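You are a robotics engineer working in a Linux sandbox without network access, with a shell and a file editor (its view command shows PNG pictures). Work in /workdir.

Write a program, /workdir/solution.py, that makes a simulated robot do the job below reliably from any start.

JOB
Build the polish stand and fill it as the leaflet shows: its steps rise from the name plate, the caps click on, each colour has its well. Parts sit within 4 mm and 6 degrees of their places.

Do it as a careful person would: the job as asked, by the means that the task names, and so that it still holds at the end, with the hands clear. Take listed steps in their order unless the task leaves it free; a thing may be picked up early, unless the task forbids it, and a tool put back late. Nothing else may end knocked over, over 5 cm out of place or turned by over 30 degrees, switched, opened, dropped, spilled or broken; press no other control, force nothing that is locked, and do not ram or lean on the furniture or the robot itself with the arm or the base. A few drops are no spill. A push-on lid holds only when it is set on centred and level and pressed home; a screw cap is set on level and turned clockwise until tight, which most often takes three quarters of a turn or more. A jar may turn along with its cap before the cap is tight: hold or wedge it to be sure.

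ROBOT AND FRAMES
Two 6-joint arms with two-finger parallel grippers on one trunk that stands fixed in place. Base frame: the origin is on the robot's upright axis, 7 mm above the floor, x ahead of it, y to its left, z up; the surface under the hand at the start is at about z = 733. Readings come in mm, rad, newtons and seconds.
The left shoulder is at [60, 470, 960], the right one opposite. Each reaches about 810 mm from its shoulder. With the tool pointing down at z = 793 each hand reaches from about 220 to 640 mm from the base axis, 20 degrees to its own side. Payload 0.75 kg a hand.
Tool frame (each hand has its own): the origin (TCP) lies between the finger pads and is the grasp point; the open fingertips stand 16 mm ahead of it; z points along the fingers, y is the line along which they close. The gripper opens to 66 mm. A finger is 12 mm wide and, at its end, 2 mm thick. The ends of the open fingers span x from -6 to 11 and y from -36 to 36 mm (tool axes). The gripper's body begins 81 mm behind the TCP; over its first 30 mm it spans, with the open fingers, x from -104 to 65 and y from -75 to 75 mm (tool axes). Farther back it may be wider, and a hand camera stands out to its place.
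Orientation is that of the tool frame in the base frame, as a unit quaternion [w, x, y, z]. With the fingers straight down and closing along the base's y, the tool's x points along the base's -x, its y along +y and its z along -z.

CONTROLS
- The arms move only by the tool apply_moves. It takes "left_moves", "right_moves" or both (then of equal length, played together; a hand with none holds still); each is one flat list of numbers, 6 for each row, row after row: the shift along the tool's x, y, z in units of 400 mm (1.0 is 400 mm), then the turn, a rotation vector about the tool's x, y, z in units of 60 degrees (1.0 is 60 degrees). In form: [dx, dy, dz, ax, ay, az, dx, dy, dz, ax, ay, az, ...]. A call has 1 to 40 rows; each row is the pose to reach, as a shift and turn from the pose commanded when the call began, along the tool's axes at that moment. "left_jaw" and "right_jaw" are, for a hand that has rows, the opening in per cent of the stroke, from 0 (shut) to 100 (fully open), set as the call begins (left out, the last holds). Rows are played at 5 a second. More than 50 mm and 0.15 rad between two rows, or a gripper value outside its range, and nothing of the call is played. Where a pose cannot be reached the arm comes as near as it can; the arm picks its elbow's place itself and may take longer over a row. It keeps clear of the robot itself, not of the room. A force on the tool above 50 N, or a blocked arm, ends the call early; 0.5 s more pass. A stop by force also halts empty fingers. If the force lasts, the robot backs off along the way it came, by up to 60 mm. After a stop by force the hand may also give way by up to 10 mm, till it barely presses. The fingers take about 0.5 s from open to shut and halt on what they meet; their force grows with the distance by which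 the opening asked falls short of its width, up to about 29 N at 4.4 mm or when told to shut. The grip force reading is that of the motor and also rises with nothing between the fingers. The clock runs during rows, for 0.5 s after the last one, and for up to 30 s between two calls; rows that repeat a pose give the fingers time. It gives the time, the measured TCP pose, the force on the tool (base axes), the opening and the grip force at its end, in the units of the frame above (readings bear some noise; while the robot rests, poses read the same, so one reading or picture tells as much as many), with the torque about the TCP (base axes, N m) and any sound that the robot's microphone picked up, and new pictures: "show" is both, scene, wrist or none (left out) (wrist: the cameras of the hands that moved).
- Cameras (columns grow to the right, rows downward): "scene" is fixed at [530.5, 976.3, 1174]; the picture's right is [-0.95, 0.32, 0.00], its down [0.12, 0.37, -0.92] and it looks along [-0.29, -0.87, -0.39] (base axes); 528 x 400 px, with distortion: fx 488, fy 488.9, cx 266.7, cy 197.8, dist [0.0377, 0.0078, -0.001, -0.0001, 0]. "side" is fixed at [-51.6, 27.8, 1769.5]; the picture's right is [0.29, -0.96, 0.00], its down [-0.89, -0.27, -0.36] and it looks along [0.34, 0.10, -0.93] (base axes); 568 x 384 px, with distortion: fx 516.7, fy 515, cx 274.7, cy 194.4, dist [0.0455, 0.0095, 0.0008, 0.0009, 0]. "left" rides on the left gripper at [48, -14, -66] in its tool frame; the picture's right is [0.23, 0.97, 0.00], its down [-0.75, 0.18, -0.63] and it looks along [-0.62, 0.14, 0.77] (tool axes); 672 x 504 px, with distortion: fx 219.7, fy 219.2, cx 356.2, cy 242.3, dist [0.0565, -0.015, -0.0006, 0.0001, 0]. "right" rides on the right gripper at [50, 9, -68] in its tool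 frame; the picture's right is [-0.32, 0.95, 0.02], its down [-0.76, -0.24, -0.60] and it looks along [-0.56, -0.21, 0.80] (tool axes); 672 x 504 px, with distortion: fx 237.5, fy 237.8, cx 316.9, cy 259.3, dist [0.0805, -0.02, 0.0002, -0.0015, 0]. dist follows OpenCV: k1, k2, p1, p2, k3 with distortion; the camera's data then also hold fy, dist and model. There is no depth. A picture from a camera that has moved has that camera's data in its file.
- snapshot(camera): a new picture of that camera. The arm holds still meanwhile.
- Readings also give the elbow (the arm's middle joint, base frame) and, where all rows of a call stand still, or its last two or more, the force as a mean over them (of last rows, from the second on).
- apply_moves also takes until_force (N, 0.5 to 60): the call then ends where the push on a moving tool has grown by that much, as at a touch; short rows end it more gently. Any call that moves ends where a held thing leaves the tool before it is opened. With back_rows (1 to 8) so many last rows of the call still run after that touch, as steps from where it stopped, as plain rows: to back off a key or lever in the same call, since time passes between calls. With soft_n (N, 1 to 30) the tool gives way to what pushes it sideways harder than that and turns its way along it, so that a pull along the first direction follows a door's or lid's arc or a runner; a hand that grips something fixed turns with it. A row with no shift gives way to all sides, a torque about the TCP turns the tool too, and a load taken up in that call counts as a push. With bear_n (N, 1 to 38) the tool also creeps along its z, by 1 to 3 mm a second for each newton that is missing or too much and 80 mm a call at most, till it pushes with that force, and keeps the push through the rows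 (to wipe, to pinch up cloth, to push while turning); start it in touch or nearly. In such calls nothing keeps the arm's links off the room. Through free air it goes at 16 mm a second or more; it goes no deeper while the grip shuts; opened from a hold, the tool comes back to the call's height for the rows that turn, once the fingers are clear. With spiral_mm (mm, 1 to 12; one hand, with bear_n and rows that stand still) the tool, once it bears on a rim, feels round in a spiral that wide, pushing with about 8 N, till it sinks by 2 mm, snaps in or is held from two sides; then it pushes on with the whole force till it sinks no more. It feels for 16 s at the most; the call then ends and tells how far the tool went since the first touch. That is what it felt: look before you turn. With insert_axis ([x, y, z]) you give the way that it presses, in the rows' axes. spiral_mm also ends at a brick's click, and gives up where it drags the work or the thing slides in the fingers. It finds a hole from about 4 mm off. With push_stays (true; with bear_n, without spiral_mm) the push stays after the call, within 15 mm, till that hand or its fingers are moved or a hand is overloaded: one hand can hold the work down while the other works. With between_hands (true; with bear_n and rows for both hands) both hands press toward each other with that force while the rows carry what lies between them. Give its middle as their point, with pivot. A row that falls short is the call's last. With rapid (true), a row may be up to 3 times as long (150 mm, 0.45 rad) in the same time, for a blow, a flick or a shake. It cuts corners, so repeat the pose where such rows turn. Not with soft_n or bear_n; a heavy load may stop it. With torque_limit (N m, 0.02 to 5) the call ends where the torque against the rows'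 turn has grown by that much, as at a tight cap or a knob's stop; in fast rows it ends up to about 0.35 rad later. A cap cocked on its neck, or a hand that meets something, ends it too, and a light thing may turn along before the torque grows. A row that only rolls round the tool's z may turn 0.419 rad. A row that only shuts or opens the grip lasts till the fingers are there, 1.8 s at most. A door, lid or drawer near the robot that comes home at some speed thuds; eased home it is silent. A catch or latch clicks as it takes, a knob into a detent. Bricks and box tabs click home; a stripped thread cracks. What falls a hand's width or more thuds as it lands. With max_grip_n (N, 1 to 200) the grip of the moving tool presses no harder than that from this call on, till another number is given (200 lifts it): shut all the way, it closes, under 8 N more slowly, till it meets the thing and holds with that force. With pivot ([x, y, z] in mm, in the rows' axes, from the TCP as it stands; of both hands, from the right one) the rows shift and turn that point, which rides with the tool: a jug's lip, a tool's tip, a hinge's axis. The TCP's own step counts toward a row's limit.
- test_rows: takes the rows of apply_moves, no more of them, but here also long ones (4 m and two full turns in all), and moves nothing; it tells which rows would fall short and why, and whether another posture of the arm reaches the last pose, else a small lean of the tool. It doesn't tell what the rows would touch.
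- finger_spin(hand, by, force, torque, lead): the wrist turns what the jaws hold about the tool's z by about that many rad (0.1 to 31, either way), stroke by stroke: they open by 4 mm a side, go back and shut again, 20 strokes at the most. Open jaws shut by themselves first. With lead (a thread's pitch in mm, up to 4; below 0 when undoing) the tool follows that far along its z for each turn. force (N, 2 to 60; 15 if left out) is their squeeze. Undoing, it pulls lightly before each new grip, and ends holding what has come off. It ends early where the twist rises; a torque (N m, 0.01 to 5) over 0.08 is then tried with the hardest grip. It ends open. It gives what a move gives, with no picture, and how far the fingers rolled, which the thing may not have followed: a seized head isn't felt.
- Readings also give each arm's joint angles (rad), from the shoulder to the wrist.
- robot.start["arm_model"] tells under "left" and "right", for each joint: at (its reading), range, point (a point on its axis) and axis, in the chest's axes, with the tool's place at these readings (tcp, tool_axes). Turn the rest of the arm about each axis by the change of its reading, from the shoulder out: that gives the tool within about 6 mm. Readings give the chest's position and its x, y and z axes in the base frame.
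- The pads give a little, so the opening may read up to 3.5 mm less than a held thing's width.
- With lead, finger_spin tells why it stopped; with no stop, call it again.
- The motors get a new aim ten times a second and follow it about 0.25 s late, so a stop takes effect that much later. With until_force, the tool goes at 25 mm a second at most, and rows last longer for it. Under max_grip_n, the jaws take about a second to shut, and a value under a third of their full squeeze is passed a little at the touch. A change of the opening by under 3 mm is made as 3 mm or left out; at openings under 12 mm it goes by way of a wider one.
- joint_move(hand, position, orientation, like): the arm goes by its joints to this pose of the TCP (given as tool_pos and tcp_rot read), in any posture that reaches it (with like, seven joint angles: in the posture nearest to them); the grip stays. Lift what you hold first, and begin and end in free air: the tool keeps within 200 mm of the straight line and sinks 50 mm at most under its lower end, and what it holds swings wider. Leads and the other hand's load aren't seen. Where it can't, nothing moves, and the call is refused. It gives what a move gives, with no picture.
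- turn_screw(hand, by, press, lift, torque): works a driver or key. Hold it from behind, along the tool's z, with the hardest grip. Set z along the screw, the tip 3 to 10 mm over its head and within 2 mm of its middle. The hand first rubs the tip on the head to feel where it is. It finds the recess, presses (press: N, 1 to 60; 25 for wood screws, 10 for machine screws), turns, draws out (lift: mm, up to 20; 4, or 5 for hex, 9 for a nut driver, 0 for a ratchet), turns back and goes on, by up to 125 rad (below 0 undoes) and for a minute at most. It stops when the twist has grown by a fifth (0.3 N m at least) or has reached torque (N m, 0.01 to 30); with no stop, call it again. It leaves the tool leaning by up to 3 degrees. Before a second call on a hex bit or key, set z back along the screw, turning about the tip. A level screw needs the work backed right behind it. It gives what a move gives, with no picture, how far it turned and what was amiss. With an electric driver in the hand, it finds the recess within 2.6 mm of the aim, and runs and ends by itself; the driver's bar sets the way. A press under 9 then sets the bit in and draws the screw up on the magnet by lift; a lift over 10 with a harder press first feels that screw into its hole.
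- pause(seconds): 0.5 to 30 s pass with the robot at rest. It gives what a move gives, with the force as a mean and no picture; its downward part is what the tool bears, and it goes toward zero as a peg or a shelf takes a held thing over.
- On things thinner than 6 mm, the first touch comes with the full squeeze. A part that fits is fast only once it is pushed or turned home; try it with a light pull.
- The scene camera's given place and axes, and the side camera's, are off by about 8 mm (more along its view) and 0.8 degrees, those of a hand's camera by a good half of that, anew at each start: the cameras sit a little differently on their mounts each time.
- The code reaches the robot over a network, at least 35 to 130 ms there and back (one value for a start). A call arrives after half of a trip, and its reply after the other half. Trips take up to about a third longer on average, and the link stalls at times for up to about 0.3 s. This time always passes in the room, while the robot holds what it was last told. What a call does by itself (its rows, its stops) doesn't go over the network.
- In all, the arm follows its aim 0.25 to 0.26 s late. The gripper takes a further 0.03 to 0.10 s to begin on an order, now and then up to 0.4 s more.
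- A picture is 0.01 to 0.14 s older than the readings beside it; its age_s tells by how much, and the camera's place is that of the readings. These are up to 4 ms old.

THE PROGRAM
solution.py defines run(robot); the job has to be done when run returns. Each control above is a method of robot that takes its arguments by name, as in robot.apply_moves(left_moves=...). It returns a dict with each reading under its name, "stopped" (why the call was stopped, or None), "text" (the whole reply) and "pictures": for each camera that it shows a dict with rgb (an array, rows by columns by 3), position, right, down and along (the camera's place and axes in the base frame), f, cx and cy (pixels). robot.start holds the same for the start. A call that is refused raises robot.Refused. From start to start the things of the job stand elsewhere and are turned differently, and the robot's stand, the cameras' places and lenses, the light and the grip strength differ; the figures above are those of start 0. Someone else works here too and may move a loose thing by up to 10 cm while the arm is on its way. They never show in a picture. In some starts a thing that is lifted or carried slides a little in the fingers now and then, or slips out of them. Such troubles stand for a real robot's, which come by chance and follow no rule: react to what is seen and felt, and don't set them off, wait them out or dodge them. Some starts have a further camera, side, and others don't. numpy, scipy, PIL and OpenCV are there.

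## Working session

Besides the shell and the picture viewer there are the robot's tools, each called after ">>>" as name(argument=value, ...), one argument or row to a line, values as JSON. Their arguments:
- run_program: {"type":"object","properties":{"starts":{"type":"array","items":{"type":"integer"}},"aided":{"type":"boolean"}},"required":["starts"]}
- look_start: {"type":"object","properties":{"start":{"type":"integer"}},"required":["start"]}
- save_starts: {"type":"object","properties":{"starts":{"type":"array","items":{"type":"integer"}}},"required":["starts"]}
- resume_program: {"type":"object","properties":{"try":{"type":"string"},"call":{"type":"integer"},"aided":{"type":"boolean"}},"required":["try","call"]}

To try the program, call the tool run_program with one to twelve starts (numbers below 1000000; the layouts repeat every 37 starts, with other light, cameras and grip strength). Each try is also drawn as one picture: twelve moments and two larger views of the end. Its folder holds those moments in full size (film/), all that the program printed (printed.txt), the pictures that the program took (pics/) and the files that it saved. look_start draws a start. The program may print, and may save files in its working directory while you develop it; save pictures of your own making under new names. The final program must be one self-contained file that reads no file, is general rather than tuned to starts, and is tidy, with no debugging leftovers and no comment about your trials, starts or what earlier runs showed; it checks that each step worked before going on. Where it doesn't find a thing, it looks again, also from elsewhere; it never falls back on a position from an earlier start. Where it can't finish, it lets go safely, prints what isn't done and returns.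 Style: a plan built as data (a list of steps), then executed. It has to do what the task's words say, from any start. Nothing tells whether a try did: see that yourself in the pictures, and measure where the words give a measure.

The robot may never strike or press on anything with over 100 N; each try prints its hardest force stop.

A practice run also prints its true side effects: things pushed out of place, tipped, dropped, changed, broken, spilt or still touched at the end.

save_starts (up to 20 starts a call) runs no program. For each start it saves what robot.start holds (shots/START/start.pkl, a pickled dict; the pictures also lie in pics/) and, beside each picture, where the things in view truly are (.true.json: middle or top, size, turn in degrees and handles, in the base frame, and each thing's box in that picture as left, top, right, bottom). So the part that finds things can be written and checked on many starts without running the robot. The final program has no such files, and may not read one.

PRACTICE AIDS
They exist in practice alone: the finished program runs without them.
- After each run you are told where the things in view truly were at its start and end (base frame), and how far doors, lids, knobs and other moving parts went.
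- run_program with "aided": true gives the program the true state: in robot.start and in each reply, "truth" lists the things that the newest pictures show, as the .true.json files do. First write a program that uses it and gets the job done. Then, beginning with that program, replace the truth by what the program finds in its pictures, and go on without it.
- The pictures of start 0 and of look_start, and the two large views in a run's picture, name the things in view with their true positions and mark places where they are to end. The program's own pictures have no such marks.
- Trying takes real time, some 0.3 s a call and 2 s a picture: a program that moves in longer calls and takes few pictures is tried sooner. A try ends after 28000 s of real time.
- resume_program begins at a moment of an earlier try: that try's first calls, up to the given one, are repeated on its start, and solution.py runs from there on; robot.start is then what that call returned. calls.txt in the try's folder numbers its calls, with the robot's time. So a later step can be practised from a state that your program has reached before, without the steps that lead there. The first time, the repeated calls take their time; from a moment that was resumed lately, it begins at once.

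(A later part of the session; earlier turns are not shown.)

```bash
cd /workdir && cat src/55_scene.py && cat src/60_worker.py
```

```text
# ---------------------------------------------------------------- what is known of the table

class Seat:
    """Where a part belongs on the base, how deep it sinks once it meets its bearer, and its well on the chart."""

    def __init__(self, name, kind, point, entry, bearer=None, well=None):
        self.name, self.kind, self.point = name, kind, np.array(point, float)
        self.entry, self.bearer, self.well = entry, bearer, well


ROWS = ("bottom", "middle", "top")
FLANKS = (("right", -SPAN), ("left", SPAN))
COLUMNS = (("left", WELL_PITCH), ("middle", 0), ("right", -WELL_PITCH))
SIDE_SEATS = [Seat(f"{flank} side", SIDE, (0, y, BASE.height - TAB), TAB) for flank, y in FLANKS]
SHELF_SEATS = [Seat(f"{ROWS[k]} shelf", SHELF, ((k - 1) * STEP, 0, BASE.height - TAB + TREADS[k]), PEG)
               for k in range(3)]
CAP_SEATS = [Seat(f"{flank} cap of the {shelf.name}", CAP, shelf.point + (0, y, SHELF.height),
                  PEG - SHELF.height, shelf) for shelf in SHELF_SEATS for flank, y in FLANKS]
BOTTLE_SEATS = [Seat(f"{column} bottle of the {shelf.name}", BOTTLE, shelf.point + (0, y, WELL_FLOOR),
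                     SHELF.height - WELL_FLOOR, shelf, 3 * row + k)
                for row, shelf in enumerate(SHELF_SEATS[::-1]) for k, (column, y) in enumerate(COLUMNS)]
SEATS = SIDE_SEATS + SHELF_SEATS + CAP_SEATS + BOTTLE_SEATS

# How far a part is likely to be off: mm along x, y and z, then rad about them.
RESTING = (4, 4, 0.8, 0.01, 0.01, 0.08)
SETTLING = (3, 3, 1.2, 0.05, 0.05, 0.05)
SLIDING = (3, 3, 0.7, 0.002, 0.002, 0.02)
STEADY = (0.8, 0.8, 0.4, 0.002, 0.002, 0.006)
CLOSE = 330


class Scene:
    """The base with its surroundings, the parts, and which of them are in their seats."""

    def __init__(self, base, mat, leaflet):
        self.base, self.mat, self.leaflet, self.level = base, mat, leaflet, base.pose
        self.table = Part(TABLE, mat.pose, mat.scale)
        self.fixtures = [base, leaflet, Part(RACK, mat.pose, mat.scale), Part(TRUNK, np.eye(4))]
        self.parts, self.seated = [], {}

    def others(self, *parts):
        """All that stands on the table and the mat, but for these parts."""
        return [other for other in self.fixtures + self.parts if other not in parts]

    def obstacles(self, *parts):
        return self.others(*parts) + [self.table, self.mat]

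    def all(self, kind):
        return [part for part in self.parts if part.kind is kind]

    def loose(self, *kinds):
        return [part for kind in kinds for part in self.all(kind) if part not in self.seated.values()]

    def missing(self, kind):
        return sum(seat.kind is kind for seat in SEATS) - len(self.all(kind))

    def pose_of(self, seat):
        if seat.bearer in self.seated:
            return self.seated[seat.bearer].pose @ frame((seat.point - seat.bearer.point) * self.base.scale)
        return self.base.pose @ frame(seat.point * self.base.scale)

    def stand(self, seats):
        """The base and the parts of some seats as one thing. Filled holes and marble on marble do not show."""
        pieces = [piece.shifted(0) for piece in BASE.pieces]
        pieces += [piece.shifted(seat.point) for seat in seats for piece in seat.kind.pieces]
        for piece in pieces:
            filled = piece.look == "dark" and not apart(self.base.point(piece.middle + 4 * Z), self.parts, 1)
            piece.look = None if filled else {"plain": None, "bamboo": "plain"}.get(piece.look, piece.look)
        return Part(Kind("stand", pieces), self.base.pose, self.base.scale)

    def still_to_come(self):
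        return [Part(seat.kind, self.pose_of(seat), self.base.scale) for seat in SEATS if seat not in self.seated]

    def move_stand(self, pose):
        self.base.pose = pose
        for seat, part in self.seated.items():
            part.pose = pose @ frame(seat.point * self.base.scale)

    def track_stand(self, views):
        """The stand slides easily: see where it is now. Tells whether it was found."""
        slid = inverse(self.level) @ self.base.pose
        seats = [seat for seat in self.seated if not seat.kind.round]
        stand = self.stand(seats).at(self.level @ frame(origin(slid) * [1, 1, 0]) @ turn("z", heading(slid[:3, 0])))
        others = self.others(self.base, *(self.seated[seat] for seat in seats))
        found = fit(stand, views, SLIDING, (4, 2), others=others)
        if found.support < 0.5 and found.seen >= 50:
            farther = fit(stand, views, np.multiply(SLIDING, 3), (12, 6, 3, 2), others=others)
            found = farther if farther.support > found.support + 0.1 else found
        print("    stand", between(self.base.pose, found.pose) * DEG, "%.2f" % found.support, found.seen)  #dev
        if found.support > 0.33 and found.seen > 20:
            self.move_stand(found.pose)
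        return found.support > 0.33 or found.seen < 50

    def refit(self, part, views, play, reaches=(4, 2), enough=0.3):
        """Bring a part's pose up to date; tells whether the part is there."""
        found = fit(part, views, play, reaches, others=self.others(part))
        if len(views) == 1 or found.support < 0.4 and found.seen or norm(between(part.pose, found.pose)[:3]) > 3: print("    refit", part.kind.name, between(part.pose, found.pose) * DEG, "%.2f" % found.support, found.seen)  #dev
        if found.support > 0.3:
            part.pose = found.pose
        return found.support > enough or found.seen < 12

    def forget_moved(self, views):
        """Forget the parts that are not where they were. Those that others pin down are taken on trust."""
        def pinned(seat):
            return (any(other.kind is SHELF for other in self.seated) if seat.kind is SIDE
                    else sum(other.bearer is seat for other in self.seated) > 1)

        def still_there(part):
            enough = 0.2 if part in self.seated.values() else 0.3
            return self.refit(part, nearest_views(views, part.middle, 5, CLOSE), RESTING, enough=enough)

        trusted = [part for seat, part in self.seated.items() if pinned(seat)]
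        self.parts = [part for part in self.parts if part in trusted or still_there(part)]
        self.seated = {seat: part for seat, part in self.seated.items()
                       if part in self.parts and part.sits_at(self.pose_of(seat), 6, 0.15)}

    def look_in_seat(self, seat, views):
        """A missing part may be sitting in a seat; a shelf may have either end beside or on top of its peg."""
        poses, terms = self.pose_of(seat)[None], (SETTLING, 4)
        if seat.kind is SHELF:
            ends = combinations((0, -12, 12, 28), [0], (0, PEG))
            poses, terms = poses @ [swing(frame((left + right) / 2), Y, 2 * SPAN * Y + left - right)
                                    for left in ends for right in ends], (FREE, 10)
        found = best_fit([Part(seat.kind, pose, self.base.scale) for pose in poses], views, self.others(), *terms)
        bare = seat.kind is CAP and vote(views, "copper", found.middle + circle(5.5)).mean() < -0.1
        if (min(found.support, found.backing[-1]) > 0.42 and well_seen(found) and not bare
                and apart(found.middle, self.all(seat.kind))):
            self.parts.append(found)

    def check_stance(self, cap, views):
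        near, others = nearest_views(views, cap.middle, 8, CLOSE), self.others(cap)
        found = fit(cap, near, RESTING, (4, 2), others=others)
        if len(near) > 2 and found.seen > 40:
            cap.pose = stance_of(found, near, others).pose

    def update(self, views):
        """Bring all that some pictures show up to date, and look for the parts that are missing."""
        if not self.track_stand(nearest_views(views, self.base.middle, 5)):
            base = find_base(views)
            if base:
                self.move_stand(base.pose @ turn("z", np.pi * (base.pose[:3, 0] @ self.base.pose[:3, 0] < 0)))
        self.forget_moved(views)
        for seat in SEATS[len(SIDE_SEATS):] if self.seated else ():
            if self.missing(seat.kind) and seat not in self.seated and seat.bearer in (None, *self.seated):
                self.look_in_seat(seat, views)
        for cap in self.loose(CAP):
            self.check_stance(cap, views)
        for kind in (SHELF, BOTTLE, SIDE, CAP):
            self.parts += find_parts(kind, self.missing(kind), views, self.mat, self.others())
        for bottle in self.all(BOTTLE):
            if np.isnan(bottle.tint[0]):
                bottle.tint = bottle_tint(views, bottle, self.others(bottle))

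    def rests(self, part, coming=()):
        """Free poses on the mat or the bare base where a part can be put down, with their costs."""
        kind, scale = part.kind, part.scale
        if kind.round:
            lying = frame((-kind.height / 2 * scale, 0, kind.pieces[0].radius * scale)) @ turn("y", np.pi / 2)
            stances = np.r_[[np.eye(4)], turn("z", np.arange(8) * np.pi / 4) @ lying]
        else:
            stances = turn("z", np.arange(12 // len(kind.spins)) * np.pi / 6)
        grounds = [(self.mat, combinations(np.arange(-140, 90, 20), np.arange(-300, 301, 20), [0]))]
        if kind is SIDE:
            grounds.append((self.base, combinations([0], [-40, -20, 0, 20, 40], [BASE.height])))
        body, found = kind.box * scale, []
        for ground, places in grounds:
            poses = (ground.pose @ frame(places * scale))[:, None] @ stances
            points = carry(poses, body if kind.round else body[body[:, 2] < 30])
            top = ground.kind.pieces[0]
            rim = (top.half - abs(ground.local(points) - top.middle))[..., :2].min((2, 3))
            room = np.minimum(clearance(points, self.others(part, ground) + list(coming), 40).min(2), 2 * rim + 8)
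            for stance in range(len(stances)):
                taken = []
                for k in np.argsort(-room[:, stance], kind="stable"):
                    if room[k, stance] > 10 and all(norm(places[k] - other) > top.half[1] / 5 for other in taken):
                        taken.append(places[k])
                        found.append((poses[k, stance], 4 / room[k, stance] + norm(places[k]) / 2000))
        return found
# ---------------------------------------------------------------- handling parts

IN_JAWS = (2, 0.4, 2, 0.005, 0.05, 0.01)
SLIPS = [(0, 0), (8, 0), (16, 0), (2, 0.16), (2, -0.16), (4, 0.3), (4, -0.3)]
RISER_ROOM = 4
DEAR = 5
MEETING = np.array([380, 0, 245])
LIFTS = (0, 45, 100, 170)
PRESSES = (8, 13, 18, 23, 27, 30, 33, 36, 40)


class Hands:
    """Both arms, one at work at a time, and the scene that they work in."""

    def __init__(self, robot):
        self.arms = [Arm(robot, name) for name in ("left", "right")]
        self.scene, self.spot, self.misses, self.clicked = None, None, [], set()

    def partner(self, arm):
        return self.arms[arm is self.arms[0]]

    def route(self, part, goals, rests, coming=(), ignoring=()):
        """The best route for a part; spare grips are tried where the usual ones serve badly."""
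        terms = part, goals, rests, self.arms, self.scene.obstacles(part, *ignoring), self.misses, coming
        route = plan_route(*terms)
        if part.kind is SHELF and not route.hops:
            return plan_handover(*terms, MEETING + Z * self.scene.mat.lowest)
        return route if route.cost < DEAR or part.kind not in SPARE_GRIPS else plan_route(*terms, spares=10)

    def way(self, arm, goal, opening):
        """Joint angles that lead up, across and down to a pose: a short way that keeps well clear of things."""
        body = hand_points(opening, arm.mount)[::2]
        if arm.load:
            body = np.r_[body, arm.load.at(arm.held).point(arm.load.kind.box)]
        start, best, least = arm.tool, None, np.inf
        obstacles = self.scene.obstacles(arm.load) + [Part(HAND, self.partner(arm).tool)]
        for rise, fall in sorted(combinations(LIFTS, LIFTS), key=sum):
            up, down = arm.climb(start, rise), arm.climb(goal, fall)[::-1]
            path = np.r_[up, np.linspace(up[-1], down[0], 40), down]
            links = arm.linkage.links(path)
            points = np.concatenate([carry(links[-1], body), carry(links[2], FOREARM)], 1)
            strides = norm(np.diff(points[:, ::9], axis=0), axis=2).max(1)
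            if strides.sum() < least:
                room = clearance(points[1:], obstacles).min(1)
                cost = strides @ np.exp((ROOMY - room) / 5)
                if cost < least:
                    best, least = path, cost
        return best

    def regain(self):
        """A stop of one arm resets the aims of both."""
        for arm in sorted(self.arms, key=lambda arm: arm.astray):
            arm.regain()

    def travel(self, arm, goal, **options):
        """Bring a hand to a pose through free air, with the other one parked unless it holds something out."""
        other = self.partner(arm)
        if arm.astray or other.astray:
            self.regain()
        if not (goal is arm.park or other.parked or other.load):
            self.travel(other, other.park)
        opening = max(arm.opening, options.get("opening", 0))
        if clearance(carry(arm.tool, hand_points(opening, arm.mount)), self.scene.obstacles(arm.load)).min() < 8:
            arm.line(backed(arm.tool, 40), pace=8)
        arm.follow(self.way(arm, goal, opening), **options)
        if norm(origin(arm.tool) - origin(goal)) > 20:
            arm.astray = True
            raise Trouble(f"the {arm.name} arm was held up")

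    def look_from(self, tools, arms=None):
        """Take a picture from the easiest of some tool poses, or from above them; gives none or one view."""
        lifts = np.repeat([0, 30, 60], len(tools))
        choice = easiest(arms or self.arms, raised(np.concatenate([tools] * 3), lifts - ROOMY), STROKE,
                         self.scene.obstacles(), lifts / 60)
        with suppress(Trouble):
            if choice:
                self.travel(choice[0], raised(choice[1], ROOMY), opening=STROKE, look=True)
                return [choice[0].view]
        return []

    def look_about(self, point, distance=150):
        """Pictures of a point from all the sides that can be reached."""
        return [view for yaw in range(-150, 180, 60) for view in self.look_from(np.concatenate(
            [pointing(point, yaw, tilt, np.arange(0, 360, 45)) @ frame(-distance * Z) for tilt in (30, 45)]))]

    def refit_load(self, arm):
        """See how the part sits in the fingers; it may have slid down or swung."""
        part, tool = arm.load, arm.view.tool
        pads = tool @ frame(FINGERTIPS - 8 * Z)
        if part.kind is CAP:
            fits = [fit(part.at(tool @ arm.held), [arm.view], np.multiply(IN_JAWS, 0.4), (2.5, 1.5), pads)]
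        else:
            slips = [backed(pads, -slide) @ turn("y", angle) @ inverse(pads) for slide, angle in SLIPS]
            fits = [fit(part.at(slip @ tool @ arm.held), [arm.view], IN_JAWS, (6, 3, 1.5), pads) for slip in slips]
        found = max(fits, key=lambda guess: (guess.support + 0.08 * (guess is fits[0])) * guess.seen / (guess.seen + 8))
        if found is not fits[0]: print("    SLID", np.array([100 * guess.support for guess in fits]).round())  #dev
        if not found.sits_at(tool @ arm.held, 2.5, 0.03):
            found = fit(found, [arm.view], IN_JAWS, (6, 3, 1.5), pads)
        print("    load", between(arm.held, inverse(tool) @ found.pose) * DEG, "%.2f" % found.support, found.seen)  #dev
        part.pose, arm.held = found.pose, inverse(tool) @ found.pose
        rec(arm, "load", found, arm.held)  #dev

    def take(self, part, hop):
        """Come down on a part, aiming anew from each picture; grip it and lift it."""
        arm, grip, part.pose, self.spot = hop.arm, hop.grip, hop.start, part.middle
        hold = grip.pose(part.scale, askew=True)
        rise = part.point(part.kind.corners)[:, 2].max() - part.point(grip.point)[2]
        self.travel(arm, backed(part.pose @ hold, rise + 32), opening=grip.opening(part.scale), look=True)
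        for height in (rise + 12, 7):
            if not self.scene.refit(part, [arm.view], RESTING, (6, 2)):
                raise Trouble(f"the {part.kind.name} is not where it was")
            arm.line(backed(part.pose @ hold, height), pace=8, look=height > rise + 10)
        arm.line(part.pose @ hold, pace=3)
        self.misses.append(part.pose @ hold)
        if norm(between(arm.tool, part.pose @ hold)[:3]) > 5.5:
            raise Trouble(f"the fingers did not get round the {part.kind.name}")
        arm.stay(3, opening=0)
        print("    closed", arm.opening, between(part.pose @ hold, arm.tool) * DEG)  #dev
        if not -5.5 < arm.opening - grip.width * part.scale < 2.5 + 20 * abs(grip.skew):
            if arm.opening < 2:
                self.scene.parts.remove(part)
            arm.stay(2, opening=grip.opening(part.scale))
            raise Trouble(f"the fingers missed the {part.kind.name}")
        held = inverse(arm.tool) @ part.pose @ frame(grip.point * part.scale)
        held = swing(held, held[:3, :3] @ grip.turned[:3, 1], Y)
        held[1, 3] = 0
        arm.load, arm.grip, arm.held, arm.refuge = part, grip, held @ frame(-grip.point * part.scale), part.pose
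        rec(arm, "took", part, arm.held)  #dev
        giver = self.partner(arm)
        if giver.load is part:
            giver.load, arm.refuge = None, hop.end
            giver.stay(3, opening=giver.grip.opening(part.scale))
            giver.line(giver.tool @ frame(-60 * Z), pace=10)
        self.lift(arm)
        self.misses.pop()

    def lift(self, arm):
        """Lift the held part; a side is eased out of its slot, where it could wedge."""
        start = arm.tool
        for stir in (0.5, 1, 2, 3) if arm.load.kind is SIDE else ():
            arm.ease()
            arm.line(raised(frame(origin(arm.tool), start[:3, :3]), 14), pace=1, stir=stir)
            print("    lift", between(start, arm.tool) * DEG, arm.force)  #dev
            if arm.tool[2, 3] > start[2, 3] + 10:
                break
        arm.line(raised(start, 30), pace=8)

    def release(self, arm, expected):
        """Let go and draw back. Tells whether the part is seen near where it is expected or was let go."""
        part, self.spot = arm.load, origin(arm.tool)
        part.pose = arm.tool @ arm.held
        arm.ease()
        arm.load = None
        arm.stay(2, opening=arm.grip.opening(part.scale), look=True)
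        views = [arm.view]
        rise = part.point(part.kind.corners)[:, 2].max() - carry(arm.tool, FINGERTIPS)[2]
        arm.line(backed(arm.tool, rise + 22), pace=10, look=True)
        found = max((fit(guess, views + [arm.view], SETTLING, (4, 2), others=self.scene.others(part))
                     for guess in (part.at(expected), part)), key=lambda guess: guess.support)
        print("    let go", between(expected, part.pose) * DEG, "seen", between(expected, found.pose) * DEG, "%.2f" % found.support, found.seen)  #dev
        part.pose = found.pose
        rec(arm, "left", found, expected)  #dev
        return found.support > 0.3

    def set_down(self, arm, pose):
        """Put the held part down in a resting pose."""
        part = arm.load
        self.travel(arm, raised(pose, 25) @ inverse(arm.held), look=True)
        self.refit_load(arm)
        for height, pace in ((6, 6), (-1.5, 2)):
            arm.line(raised(pose, height) @ inverse(arm.held), pace=pace)
        if not self.release(arm, pose):
            raise Trouble(f"the {part.kind.name} did not stay where it was put")

    def sight(self, arm, seat):
        """The seat's pose as the newest picture shows it."""
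        if arm.load:
            self.refit_load(arm)
        if not self.scene.track_stand([arm.view]):
            raise Trouble("the stand is not where it was")
        if seat.bearer:
            self.scene.refit(self.scene.seated[seat.bearer], [arm.view], STEADY, (2,))
        return self.scene.pose_of(seat)

    def insert(self, arm, seat, pose):
        """Lower the held part into its seat, stirring more each time that it is held up at the entry."""
        def over(height):
            shy = scene.base.pose[:3, 0] * RISER_ROOM * (part.kind is SHELF and height > entry + 2)
            return frame(height * Z - shy) @ pose @ inverse(arm.held)

        def way_left():
            return arm.tool[2, 3] - over(0)[2, 3]

        def centred():
            return norm(between(over(0), arm.tool)[:2]) < (4 if part.kind is CAP else 7)

        part, scene = arm.load, self.scene
        spin, entry = inverse(scene.pose_of(seat)) @ pose, seat.entry * part.scale
        inside = 0.55 * entry - 2.3
        self.clicked.discard(seat)
        self.travel(arm, over(entry + 25), look=True)
        pose, self.spot = self.sight(arm, seat) @ spin, origin(pose)
        for stir in (1, 1.5, 2, 2.5, 3):
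            arm.line(over(entry + 8), pace=6, look=True)
            pose = self.sight(arm, seat) @ spin
            if part.kind is SHELF:
                arm.line(over(entry + 4), pace=3)
            arm.line(over(entry + 2), pace=3)
            print("    above", between(pose, arm.tool @ arm.held) * DEG)  #dev
            if centred():
                arm.line(over(inside), pace=0.4, stir=stir)
            print("    in %.1f" % inside, between(pose, arm.tool @ arm.held) * DEG, arm.force)  #dev
            if way_left() < inside + 3 and centred():
                break
            arm.line(raised(arm.tool, entry + 16 - way_left()), pace=6)
        else:
            raise Trouble(f"the {part.kind.name} does not go in")
        for pace, stir in ((1.5, 0.5), (0.3, 2.5), (0.3, 4)) if part.kind is not CAP else ():
            arm.line(raised(arm.tool, -way_left() - 2) if stir < 1 else over(-1), pace=pace, stir=stir)
            if way_left() < 2.5:
                break
            print("    jam", between(pose, arm.tool @ arm.held) * DEG, arm.force)  #dev
        seen = self.release(arm, pose)
        scene.track_stand([arm.view])
        if not (seen and part.sits_at(scene.pose_of(seat), 4, 0.09)):
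            raise Trouble(f"the {part.kind.name} does not sit right")

    def has_clicked(self, seat):
        """A snap means that the cap nearest to the hand went home, a pop that it came off."""
        for arm in self.arms:
            for sound, place in arm.sounds:
                nearest = min(CAP_SEATS, key=lambda other: norm(origin(self.scene.pose_of(other)) - place))
                if "snap" in sound:
                    self.clicked.add(nearest)
                elif "pop" in sound:
                    self.clicked.discard(nearest)
            arm.sounds = []
        return seat in self.clicked

    def press_home(self, seat):
        """Press a cap with the shut fingertips, harder and harder, till it snaps."""
        if self.has_clicked(seat):
            return
        cap = self.scene.seated[seat]
        top, self.spot = Z * (CAP.height + 2) * cap.scale, cap.middle
        stances = combinations([np.degrees(heading(cap.middle - arm.linkage.shoulder)) for arm in self.arms],
                               (0, 10, 20, 30, 40), range(0, 360, 30))
        turns = pointing((0, 0, 0), *stances.T)
        corners = carry(turns, FINGERTIPS + combinations((-6, 6), (-2, 2), [0]))
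        low = np.exp(-2 * (corners[..., 2:] - corners[..., 2:].min(1, keepdims=True)))
        point = origin(self.scene.pose_of(seat)) + top
        tools = frame(point - (corners * low).sum(1) / low.sum(1)) @ turns
        choice = easiest(self.arms, tools, 0, self.scene.obstacles(cap),
                         4 * awkward(stances[:, 1]) + 4 * turns[:, 2, 1] ** 2 + doubt(tools, self.misses))
        if not choice:
            raise Trouble("the cap is out of reach")
        arm, tool = choice
        self.travel(arm, raised(tool, 22), opening=0, look=True)
        tool = frame(origin(self.sight(arm, seat)) + top - point) @ tool
        for _ in range(3):
            arm.line(raised(tool, 10), pace=6)
            arm.line(raised(tool, 1), pace=3)
            if norm(between(tool, arm.tool)[:2]) < 1.3:
                break
        print(arm.robot.n, "   press", arm.name, tool[:3, 2], between(tool, arm.tool) * DEG)  #dev
        aim, touch = tool, carry(arm.tool, FINGERTIPS)
        self.misses.append(tool)
        for force in PRESSES:
            drift = carry(arm.tool, FINGERTIPS) - touch
            if self.has_clicked(seat) or drift[2] < -9:
                break
            aim = frame(drift * [-0.5, -0.5, 0]) @ aim
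            arm.push(aim, force)
            print("    push", force, carry(arm.tool, FINGERTIPS) - carry(tool, FINGERTIPS), arm.force)  #dev
        arm.ease()
        arm.line(raised(arm.tool, 20), pace=5)
        if not self.has_clicked(seat):
            raise Trouble("the cap did not click")

    def carry_out(self, route, seat=None):
        """Follow a route till the part is let go; tells whether that was at its end."""
        hop, part = route.hops[0], route.part
        print(hop.arm.robot.n, "HOP", desc(route.part), "%.1f" % route.cost, " | ".join(map(hd, route.hops)))  #dev
        self.take(part, hop)
        if route.handover:
            self.travel(hop.arm, hop.end @ inverse(hop.arm.held), look=True)
            self.refit_load(hop.arm)
            error, hop = part.pose @ inverse(hop.end), route.hops[1]
            self.take(part, hop._replace(start=error @ hop.start))
        last = hop is route.hops[-1]
        if last and seat:
            self.insert(hop.arm, seat, hop.end)
        else:
            self.set_down(hop.arm, hop.end)
        return last

    def free_hands(self):
        """Put down whatever is held, at a free place near by."""
        for arm in self.arms:
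            part = arm.load
            if part:
                arm.stay(2)
                if arm.opening < arm.grip.width * part.scale / 3:
                    arm.load, self.spot = None, origin(arm.tool) * [1, 1, 0] + Z * self.scene.base.middle[2]
                    self.scene.parts.remove(part)
                    continue
                poses, costs = map(np.array, zip(*self.scene.rests(part), (arm.refuge, 9)))
                tools = (poses[:, None] @ part.kind.spins[::3]).reshape(-1, 4, 4) @ inverse(arm.held)
                costs = np.repeat(costs, len(tools) // len(poses)) + norm(between(arm.tool, tools)[:, 3:5], axis=1)
                near = np.argsort(costs + strain(arm, tools))[:60]
                choice = easiest([arm], tools[near], arm.grip.opening(part.scale), self.scene.obstacles(part),
                                 costs[near])
                self.set_down(arm, (choice[1] if choice else tools[near[0]]) @ arm.held)
```

```bash
cd /workdir && cat src/70_job.py && cat src/40_arm.py
```

```text
# ---------------------------------------------------------------- the steps of the job

# Where the left hand looks round from (x, y, z, yaw, tilt, spin); the right one mirrors it.
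SURVEY = [(370, 470, 940, 90, 45, 0), (480, 390, 950, -80, -10, 155), (460, 540, 940, -20, 40, 150),
          (260, 200, 970, -90, 25, -100), (420, 150, 960, -130, 40, -115), (270, -80, 950, -95, 10, -90),
          (360, 140, 940, -105, -25, -45), (220, 380, 950, 50, 40, 130), (240, 420, 990, 10, 40, 100),
          (470, -20, 1010, -50, 40, 130), (470, -50, 930, -10, 45, -180), (480, 170, 960, 15, 35, -145),
          (480, 320, 950, 20, 25, -150), (480, 400, 1010, -45, 20, 110), (470, 460, 950, 75, -35, -175),
          (360, 620, 1010, 25, 40, 95), (440, 620, 940, 25, -25, 65), (260, 620, 1010, 120, 5, 135)]


class Worker(Hands):
    """Does the steps. Each one checks its own result and raises Trouble where that is amiss."""

    def __init__(self, robot):
        super().__init__(robot)
        self.calibration = Calibration(self.arms)
        self.random = np.random.default_rng(0)
        self.views, self.chart, self.done, self.rounds = [], None, set(), 0

    def survey_poses(self, arm):
        """The poses to look round from; from the second round on they are varied."""
        change = self.random.uniform((-30, -40, 0, -15, -8, -20), (0, 40, 20, 15, 8, 20), (len(SURVEY), 6))
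        rows = (SURVEY + change * (self.rounds > 0)) * ([1, arm.outward] * 3)
        return pointing(rows[:, :3], *rows.T[3:])

    def get_bearings(self):
        """Look round, calibrate the arms by what they see, and find the base and the leaflet."""
        for arm in self.arms:
            arm.regain()
            arm.line(raised(arm.tool, arm.park[2, 3] - arm.tool[2, 3]))
            arm.sweep(arm.park)
        for arm in self.arms:
            for pose in self.survey_poses(arm):
                arm.sweep(pose, look=True)
                self.views.append(arm.view)
                self.calibration.add(arm.view)
            arm.sweep(arm.park)
            arm.white = white_of(self.views[-len(SURVEY):])
        self.rounds += 1
        if self.calibration.solve([0.08, 0.04, 0.02, 0.01, 0.005, 0.003, 0.002, 0.002, 0.002]) < 200:
            raise Trouble("the pictures have too little in common")
        print("   matches", self.calibration.solve([]))  #dev
        base = find_base(self.views)
        if not base:
            raise Trouble("the base is not to be seen")
        mat = Part(MAT, base.pose @ turn("z", np.pi * (base.pose[0, 0] < 0)), base.scale)
        leaflet = find_leaflet(self.calibration, mat.lowest)
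        if not leaflet:
            raise Trouble("the leaflet is not to be seen")
        self.scene = Scene(with_plate_found(base.at(mat.pose), self.views), mat, leaflet)
        self.scene.fixtures += find_parts(BASIN, 1, self.views, mat, [base])
        self.calibration = None

    def still_holds(self, step):
        if step.action is Worker.press_home and not self.has_clicked(step.seat):
            return False
        return not step.seat or step.seat in self.scene.seated

    def take_stock(self):
        """Look where the hands last were, and all round if parts are still missing then."""
        self.free_hands()
        views, self.views = self.views or self.look_about(self.spot), []
        self.scene.update(views)
        if any(self.scene.missing(seat.kind) for seat in SEATS):
            views += [view for arm in self.arms for pose in self.survey_poses(arm)
                      for view in self.look_from(pose @ turn("z", np.radians([0, -25, 25])), [arm])]
            self.scene.update(views)
        for cap in self.scene.loose(CAP):
            if cap.up[2] < 0.9 and len(nearest_views(views, cap.middle, within=230)) < 4:
                self.scene.check_stance(cap, views + self.look_about(cap.middle))
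        self.scene.seated = {seat: part for seat, part in self.scene.seated.items() if part in self.suited(seat)}
        self.done = {step for step in self.done if self.still_holds(step)}
        print(self.arms[0].robot.n, "STOCK", len(views), [self.scene.missing(k) for k in GRIPS]); self.last_views = views; dump_state(self, f"state_{self.arms[0].robot.n}.pkl"); self.last_views = None  #dev

    def route_aside(self, part, coming, ignoring=()):
        """The route to a place where the part stands upright and will be easy to take."""
        rests, goals = self.scene.rests(part, coming), []
        for pose, cost in rests:
            if pose[2, 2] > 0.9:
                reach = min(norm((origin(pose) - arm.linkage.shoulder)[:2]) for arm in self.arms)
                goals.append((pose, cost + max(reach - 540, 0) / 60))
        return self.route(part, goals, rests, coming, ignoring)

    def put_aside(self, part, coming):
        """Tells whether the part could be moved."""
        for _ in range(4):
            route = self.route_aside(part, coming)
            if not route.hops or self.carry_out(route):
                return bool(route.hops)
        raise Trouble(f"the {part.kind.name} cannot be set upright")

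    def make_room(self, route):
        """Put aside one loose part that is in the way of a route's first or last grip; tells whether there was one."""
        scene, part = self.scene, route.part
        for hop, pose in [(hop, hop.start) for hop in route.hops[:1]] + [(hop, hop.end) for hop in route.hops[-1:]]:
            hand = carry(pose @ hop.grip.pose(part.scale, pose is hop.start),
                         hand_points(hop.grip.opening(part.scale), hop.arm.mount))
            gaps = {other: other.distance(hand).min() for other in scene.loose(*GRIPS) if other is not part}
            zone = Part(ZONE, frame(np.r_[hand[:, :2].mean(0), scene.mat.pose[2, 3]]))
            for other in sorted(gaps, key=gaps.get):
                if gaps[other] < 8 and self.put_aside(other, scene.still_to_come() + [zone]):
                    return True
        return False

    def misplaced(self, part, coming):
        """Whether a part is a fallen bottle, or lies where the coming parts would touch it or cut it off."""
        now, later = (plan_route(part, [(part.levelled(), 0)], [], self.arms,
                                 self.scene.obstacles(*self.scene.parts) + more).cost for more in ([], coming))
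        return (part.kind is BOTTLE and part.up[2] < 0.9 or later >= max(now + 1, 4)
                or clearance(part.point(part.kind.box), coming).min() < 12)

    def lay_out(self):
        """Stand fallen bottles up and clear the room that the stand will need."""
        coming = self.scene.still_to_come()
        waiting = [part for part in self.scene.loose(BOTTLE, CAP, SHELF) if self.misplaced(part, coming)]
        waiting.sort(key=lambda part: self.route_aside(part, coming).cost)
        for part in waiting:
            for _ in range(4):
                if self.put_aside(part, coming):
                    break
                print("   stuck", desc(part))  #dev
                if not self.make_room(self.route_aside(part, coming, self.scene.loose(*GRIPS))):
                    break

    def read_chart(self):
        """Read each well's colour off the leaflet's view from above."""
        leaflet = self.scene.leaflet
        chart = leaflet.pose @ frame(np.r_[CHART, 0])
        facing = np.degrees(heading(-leaflet.up))
        views = [view for aside in (-25, 0, 25) for view in self.look_from(np.concatenate(
            [pointing(origin(chart), facing + aside, tilt, np.arange(0, 360, 45)) @ frame(-distance * Z)
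             for tilt in (35, 50) for distance in (110, 160)]))]
        found = fit(leaflet, views, (3, 3, 0.5, 0, 0, 0.01), axes=chart, others=self.scene.parts)
        self.chart = chart_tints(views, found, self.scene.parts)
        print("   chart", len(views), "%.2f" % found.support, between(leaflet.pose, found.pose) * DEG); self.chart_view = views[:1]  #dev
        if found.support < 0.3 or np.isnan(self.chart[:, 0]).sum() > 1:
            raise Trouble("the chart cannot be read")

    def suited(self, seat):
        """The known parts that a seat may take: for a well, only the bottle of its colour."""
        parts = self.scene.all(seat.kind)
        if seat.kind is not BOTTLE or not parts:
            return parts
        number = match_tints(self.chart, np.array([bottle.tint for bottle in parts])).get(seat.well)
        return [] if number is None else [parts[number]]

    def route_to_seat(self, parts, pose, ignoring=()):
        routes = [self.route(part, [(pose, 0)], self.scene.rests(part), ignoring=ignoring) for part in parts]
        return min(routes, key=lambda route: route.cost)

    def install(self, seat):
        """Bring a part into a seat, carry by carry, till it is seen to sit there."""
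        scene = self.scene
        for _ in range(8):
            parts, pose = [part for part in self.suited(seat) if part in scene.loose(seat.kind)], scene.pose_of(seat)
            if not parts:
                raise Trouble("it is not to be found")
            for part in parts:
                if part.sits_at(pose, 4, 0.09):
                    scene.seated[seat] = part
                    return scene.move_stand(scene.base.pose)
            body = parts[0].at(pose).point(seat.kind.box)
            in_way = [other for other in scene.loose(*GRIPS) if other.distance(body).min() < 2]
            parts = [part for part in parts if part in in_way] or parts
            if any(self.put_aside(other, scene.still_to_come()) for other in in_way if other not in parts):
                continue
            route = self.route_to_seat(parts, pose)
            if route.cost >= DEAR:
                unhindered = self.route_to_seat(parts, pose, scene.loose(*GRIPS))
                if unhindered.cost < route.cost - 2.5 and self.make_room(unhindered):
                    continue
            if not route.hops:
                self.spot = route.part.middle
                scene.parts.remove(route.part)
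                break
            self.carry_out(route, seat)
        raise Trouble("there is no way to get it there")

    def inspect(self):
        """Look the finished stand over; what is amiss counts as not done."""
        self.spot = self.scene.base.point(70 * Z)
        self.take_stock()
        if not all(map(self.still_holds, PLAN)):
            raise Trouble("not all is in its place")

    def withdraw(self):
        """Put down what is held and bring both hands clear."""
        if self.scene:
            self.free_hands()
            for arm in self.arms:
                if not arm.parked:
                    self.travel(arm, arm.park, opening=STROKE)


Step = namedtuple("Step", "name action seat", defaults=[None])
STOCK = Step("find the parts", Worker.take_stock)
WITHDRAW = Step("take the hands away", Worker.withdraw)
PLAN = [
    Step("find the base and the leaflet", Worker.get_bearings),
    STOCK,
    Step("lay the parts out", Worker.lay_out),
    Step("read the chart", Worker.read_chart),
    *[Step(f"fit the {seat.name}", Worker.install, seat) for seat in SIDE_SEATS + SHELF_SEATS],
    *[Step(f"{verb} the {seat.name}", action, seat) for seat in CAP_SEATS
      for verb, action in (("put on", Worker.install), ("click on", Worker.press_home))],
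    *[Step(f"put in the {seat.name}", Worker.install, seat) for seat in BOTTLE_SEATS],
    Step("look the stand over", Worker.inspect),
]
MOST_TRIES = 9


def attempt(robot, worker, step):
    """Tells whether a step worked. It also fails where its pictures leave too little to compute with."""
    arguments = [step.seat] if step.seat else []
    try:
        step.action(worker, *arguments)
        return True
    except (Trouble, robot.Refused, ValueError, LookupError, cv2.error) as trouble:
        print(robot.n, "TROUBLE", "" if isinstance(trouble, (Trouble, robot.Refused)) else "CRASH " + __import__("traceback").format_exc(), end=" ")  #dev
        print(f"{step.name}: {trouble}")
        return False


def run(robot):
    """Always do the plan's first step that is not done; after a failure, see first how things stand."""
    worker, tries = Worker(robot), Counter()
    robot.worker = worker  #dev
    while steps := [step for step in PLAN if step not in worker.done]:
        step = steps[0]
        tries[step] += 1
        if tries[step] > MOST_TRIES:
            break
        print(robot.n, "STEP", step.name, "cpu %.0f" % time.process_time())  #dev
        if attempt(robot, worker, step):
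            worker.done.add(step)
            tries.pop(STOCK, None)
        else:
            worker.done.discard(STOCK)
    if not any(attempt(robot, worker, WITHDRAW) for _ in range(MOST_TRIES)):
        steps.append(WITHDRAW)
    for step in steps:
        print("not done:", step.name)
# ---------------------------------------------------------------- moving an arm

STROKE = 66.0
ROW_SHIFT, ROW_TURN, MOST_ROWS, MOST_LAG = 45.0, 0.135, 40, 110.0
SAG = np.radians([0, 1.25, 0.45, 0, -0.05, 0])
FRICTION = np.radians([0.12, 0.9, 0.45, 0.15, 0.35, 0.2])
STIFFNESS = np.array([200, 250, 400, 40, 130, 20])
TURNING_ROUND = 0.001
STIR_SIZE, STIR_RATE = np.array([1 / 500, 0, 0, 0, 1 / 240, 0]), np.array([1.05, 0, 0, 0, 0.74, 0])


class Arm:
    """One arm. Poses given to it are true ones; `aim` holds the joint angles last commanded."""

    def __init__(self, robot, name):
        self.robot, self.name = robot, name
        self.linkage = Linkage(robot.start["arm_model"][name], np.array(robot.start["chest position"]))
        self.outward = np.sign(self.linkage.shoulder[1])
        self.errors = np.zeros(len(ERROR_SIZE))
        self.aim, self.astray, self.sounds = None, True, []
        self.white = np.ones(3, np.float32)
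        self.load = self.grip = self.held = self.refuge = None
        self.park = pointing((330, 470 * self.outward, 1060))
        self.note(robot.start)
        self.bracket = inverse(self.read) @ self.view.read

    def note(self, reply):
        quaternion = np.roll(reply[self.name + "_tcp_rot"], -1)
        self.read = frame(reply[self.name + "_tool_pos"], Rotation.from_quat(quaternion).as_matrix())
        self.angles = np.array(reply[self.name + "_joint angles"])[MOVING] * self.linkage.signs
        self.opening = reply[self.name + "_opening"]
        self.sounds += [(sound, origin(self.tool)) for sound in str(reply.get("heard", "")).split(",") if sound]
        self.force = np.array(reply[self.name + "_force"])  #dev
        if "heard" in reply and type(self.robot).__name__ == "Recorder": print("    HEARD", reply["heard"])  #dev
        if self.name in reply.get("pictures", {}):
            self.view = View(self, reply["pictures"][self.name])

    def true_angles(self, angles):
        return angles + self.errors[:6] + self.errors[6:12] * (angles - MID_POSTURE)

    def motor_angles(self, angles):
        return MID_POSTURE + (angles - self.errors[:6] - MID_POSTURE) / (1 + self.errors[6:12])

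    def correction(self, angles):
        return self.linkage.tool(self.true_angles(angles)) @ inverse(self.linkage.tool(angles))

    @property
    def tool(self):
        return self.correction(self.angles) @ self.read

    @property
    def mount(self):
        """The camera's pose in the tool's axes."""
        return self.bracket @ nudge(np.eye(4), self.errors[12:])

    @property
    def parked(self):
        return norm(origin(self.tool) - origin(self.park)) < 60

    def lead(self, angles, way):
        """How far the aim has to be ahead of joints that move this way (-1 to 1 for each)."""
        reach = norm((origin(self.linkage.links(angles)[3]) - self.linkage.shoulder)[..., :2], axis=-1)
        load = np.ones(np.shape(angles))
        load[..., 1] = reach / 520
        return FRICTION * (0.4 + 0.6 * load) * way - SAG * load

    def resting_aim(self):
        return np.clip(self.linkage.angles(self.read) + self.lead(self.angles, 0), self.linkage.low, self.linkage.high)

    def hold(self):
        """Command the arm to where it is; after a stop that is the only way to know its aim."""
        aim = self.resting_aim()
        pose = self.linkage.tool(aim)
        like = np.zeros(7)
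        like[MOVING] = self.angles * self.linkage.signs
        self.note(self.robot.joint_move(
            hand=self.name, position=origin(pose).tolist(), like=like.tolist(),
            orientation=np.roll(Rotation.from_matrix(pose[:3, :3]).as_quat(), 1).tolist()))
        self.aim, self.astray = aim, False

    def regain(self):
        """Hold the arm; where that is refused, get a little clear first."""
        try:
            self.hold()
        except self.robot.Refused:
            self.aim = self.linkage.angles(self.read)
            self.line(frame(30 * (Z + unit(origin(self.park) - origin(self.tool)))) @ self.tool, pace=8)
            self.hold()

    def send(self, aims, opening=None, look=False):
        """Play joint aims, one row each unless they lie too far apart for that."""
        aims = [self.aim] + list(np.clip(aims, self.linkage.low, self.linkage.high))
        k = 1
        while k < len(aims):
            step = between(*self.linkage.tool(np.array(aims[k - 1:k + 1])))
            if norm(step[:3]) > 49 or norm(step[3:]) > 0.147:
                aims.insert(k, (aims[k - 1] + aims[k]) / 2)
            else:
                k += 1
        options = {} if opening is None else {self.name + "_jaw": float(np.clip(100 * opening / STROKE, 0, 100))}
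        for k in range(1, len(aims), MOST_ROWS):
            part = np.array(aims[k:k + MOST_ROWS])
            steps = between(np.eye(4), inverse(self.linkage.tool(self.aim)) @ self.linkage.tool(part))
            options[self.name + "_moves"] = (steps / np.repeat([400, np.pi / 3], 3)).ravel().tolist()
            if look and k + MOST_ROWS >= len(aims):
                options["show"] = "wrist"
            reply = self.robot.apply_moves(**options)
            self.aim = part[-1]
            self.note(reply)
            lag = norm(origin(self.read) - origin(self.linkage.tool(self.aim)))
            if reply["stopped"] or "out of reach" in reply["text"] or lag > MOST_LAG:
                self.aim, self.astray = self.linkage.angles(self.read), True
                print("    ", [line for line in reply["text"].splitlines() if "out of reach" in line], lag)  #dev
                raise Trouble(f"the {self.name} arm {reply['stopped'] or 'fell short'}")

    def follow(self, path, pace=ROW_SHIFT, stir=0, **options):
        """Move along closely spaced true joint angles, at most `pace` mm in a row, easing out at the end.

        On the way the fingertips sway to all sides by `stir` mm.
        """
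        poses = self.linkage.tool(path)
        steps = between(poses[:-1], poses[1:])
        cost = np.r_[0, np.cumsum(np.maximum(norm(steps[:, :3], axis=1) / pace,
                                             norm(steps[:, 3:], axis=1) / ROW_TURN) + 1e-9)]
        ease = min(0.3, cost[-1] / 3)
        marks = np.r_[np.linspace(0, cost[-1] - ease, int(cost[-1] - ease) + 2), cost[-1]]
        path = np.array([np.interp(marks, cost, joint) for joint in self.motor_angles(path).T]).T
        path[:-2] += stir * STIR_SIZE * np.sin(np.outer(np.arange(len(path) - 2), STIR_RATE))
        trail, aims = path[0], []
        for angles in path[1:]:
            trail = np.clip(trail, angles - TURNING_ROUND, angles + TURNING_ROUND)
            aims.append(angles + self.lead(angles, (angles - trail) / TURNING_ROUND))
        self.send(aims + aims[-1:], **options)

    def path(self, first, second, least_bend=LEAST_BEND + 0.02):
        """Joint angles along a straight line; where that is out of reach, as near to it as can be."""
        angles = np.unwrap(self.linkage.angles(straight(first, second), least_bend), axis=0)
        return np.clip(angles, self.linkage.low, self.linkage.high)

    def climb(self, pose, height):
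        """The path up from a pose; rather than stretch, the arm draws in."""
        return self.path(pose, raised(pose, height), min(self.linkage.angles(pose)[2] - self.linkage.crook, 0.55))

    def line(self, pose, **options):
        self.follow(self.path(self.tool, pose), **options)

    def sweep(self, pose, **options):
        """Move along a straight line, turning the hand as the joints would turn it."""
        start = self.tool
        turned = self.linkage.tool(np.linspace(*self.linkage.angles(np.array([start, pose])), 25))
        self.follow(self.linkage.angles(frame(np.linspace(origin(start), origin(pose), 25), turned[:, :3, :3])),
                    **options)

    def ease(self):
        """Take the strain off the joints, so that the hand stays put when it lets go."""
        self.send([self.resting_aim()])

    def push(self, pose, force):
        """Aim beyond a pose by as much as presses the fingertips straight down with a force."""
        angles = self.linkage.angles(pose)
        torque = -force * self.linkage.rates(angles, carry(pose, FINGERTIPS))[2] / 1000
        aim = self.motor_angles(angles) + self.lead(angles, np.tanh(torque)) + torque / STIFFNESS
        self.send(np.linspace(self.aim, aim, 4)[[1, 2, 3, 3]])

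    def stay(self, rows=1, **options):
        self.send([self.aim] * rows, **options)
```

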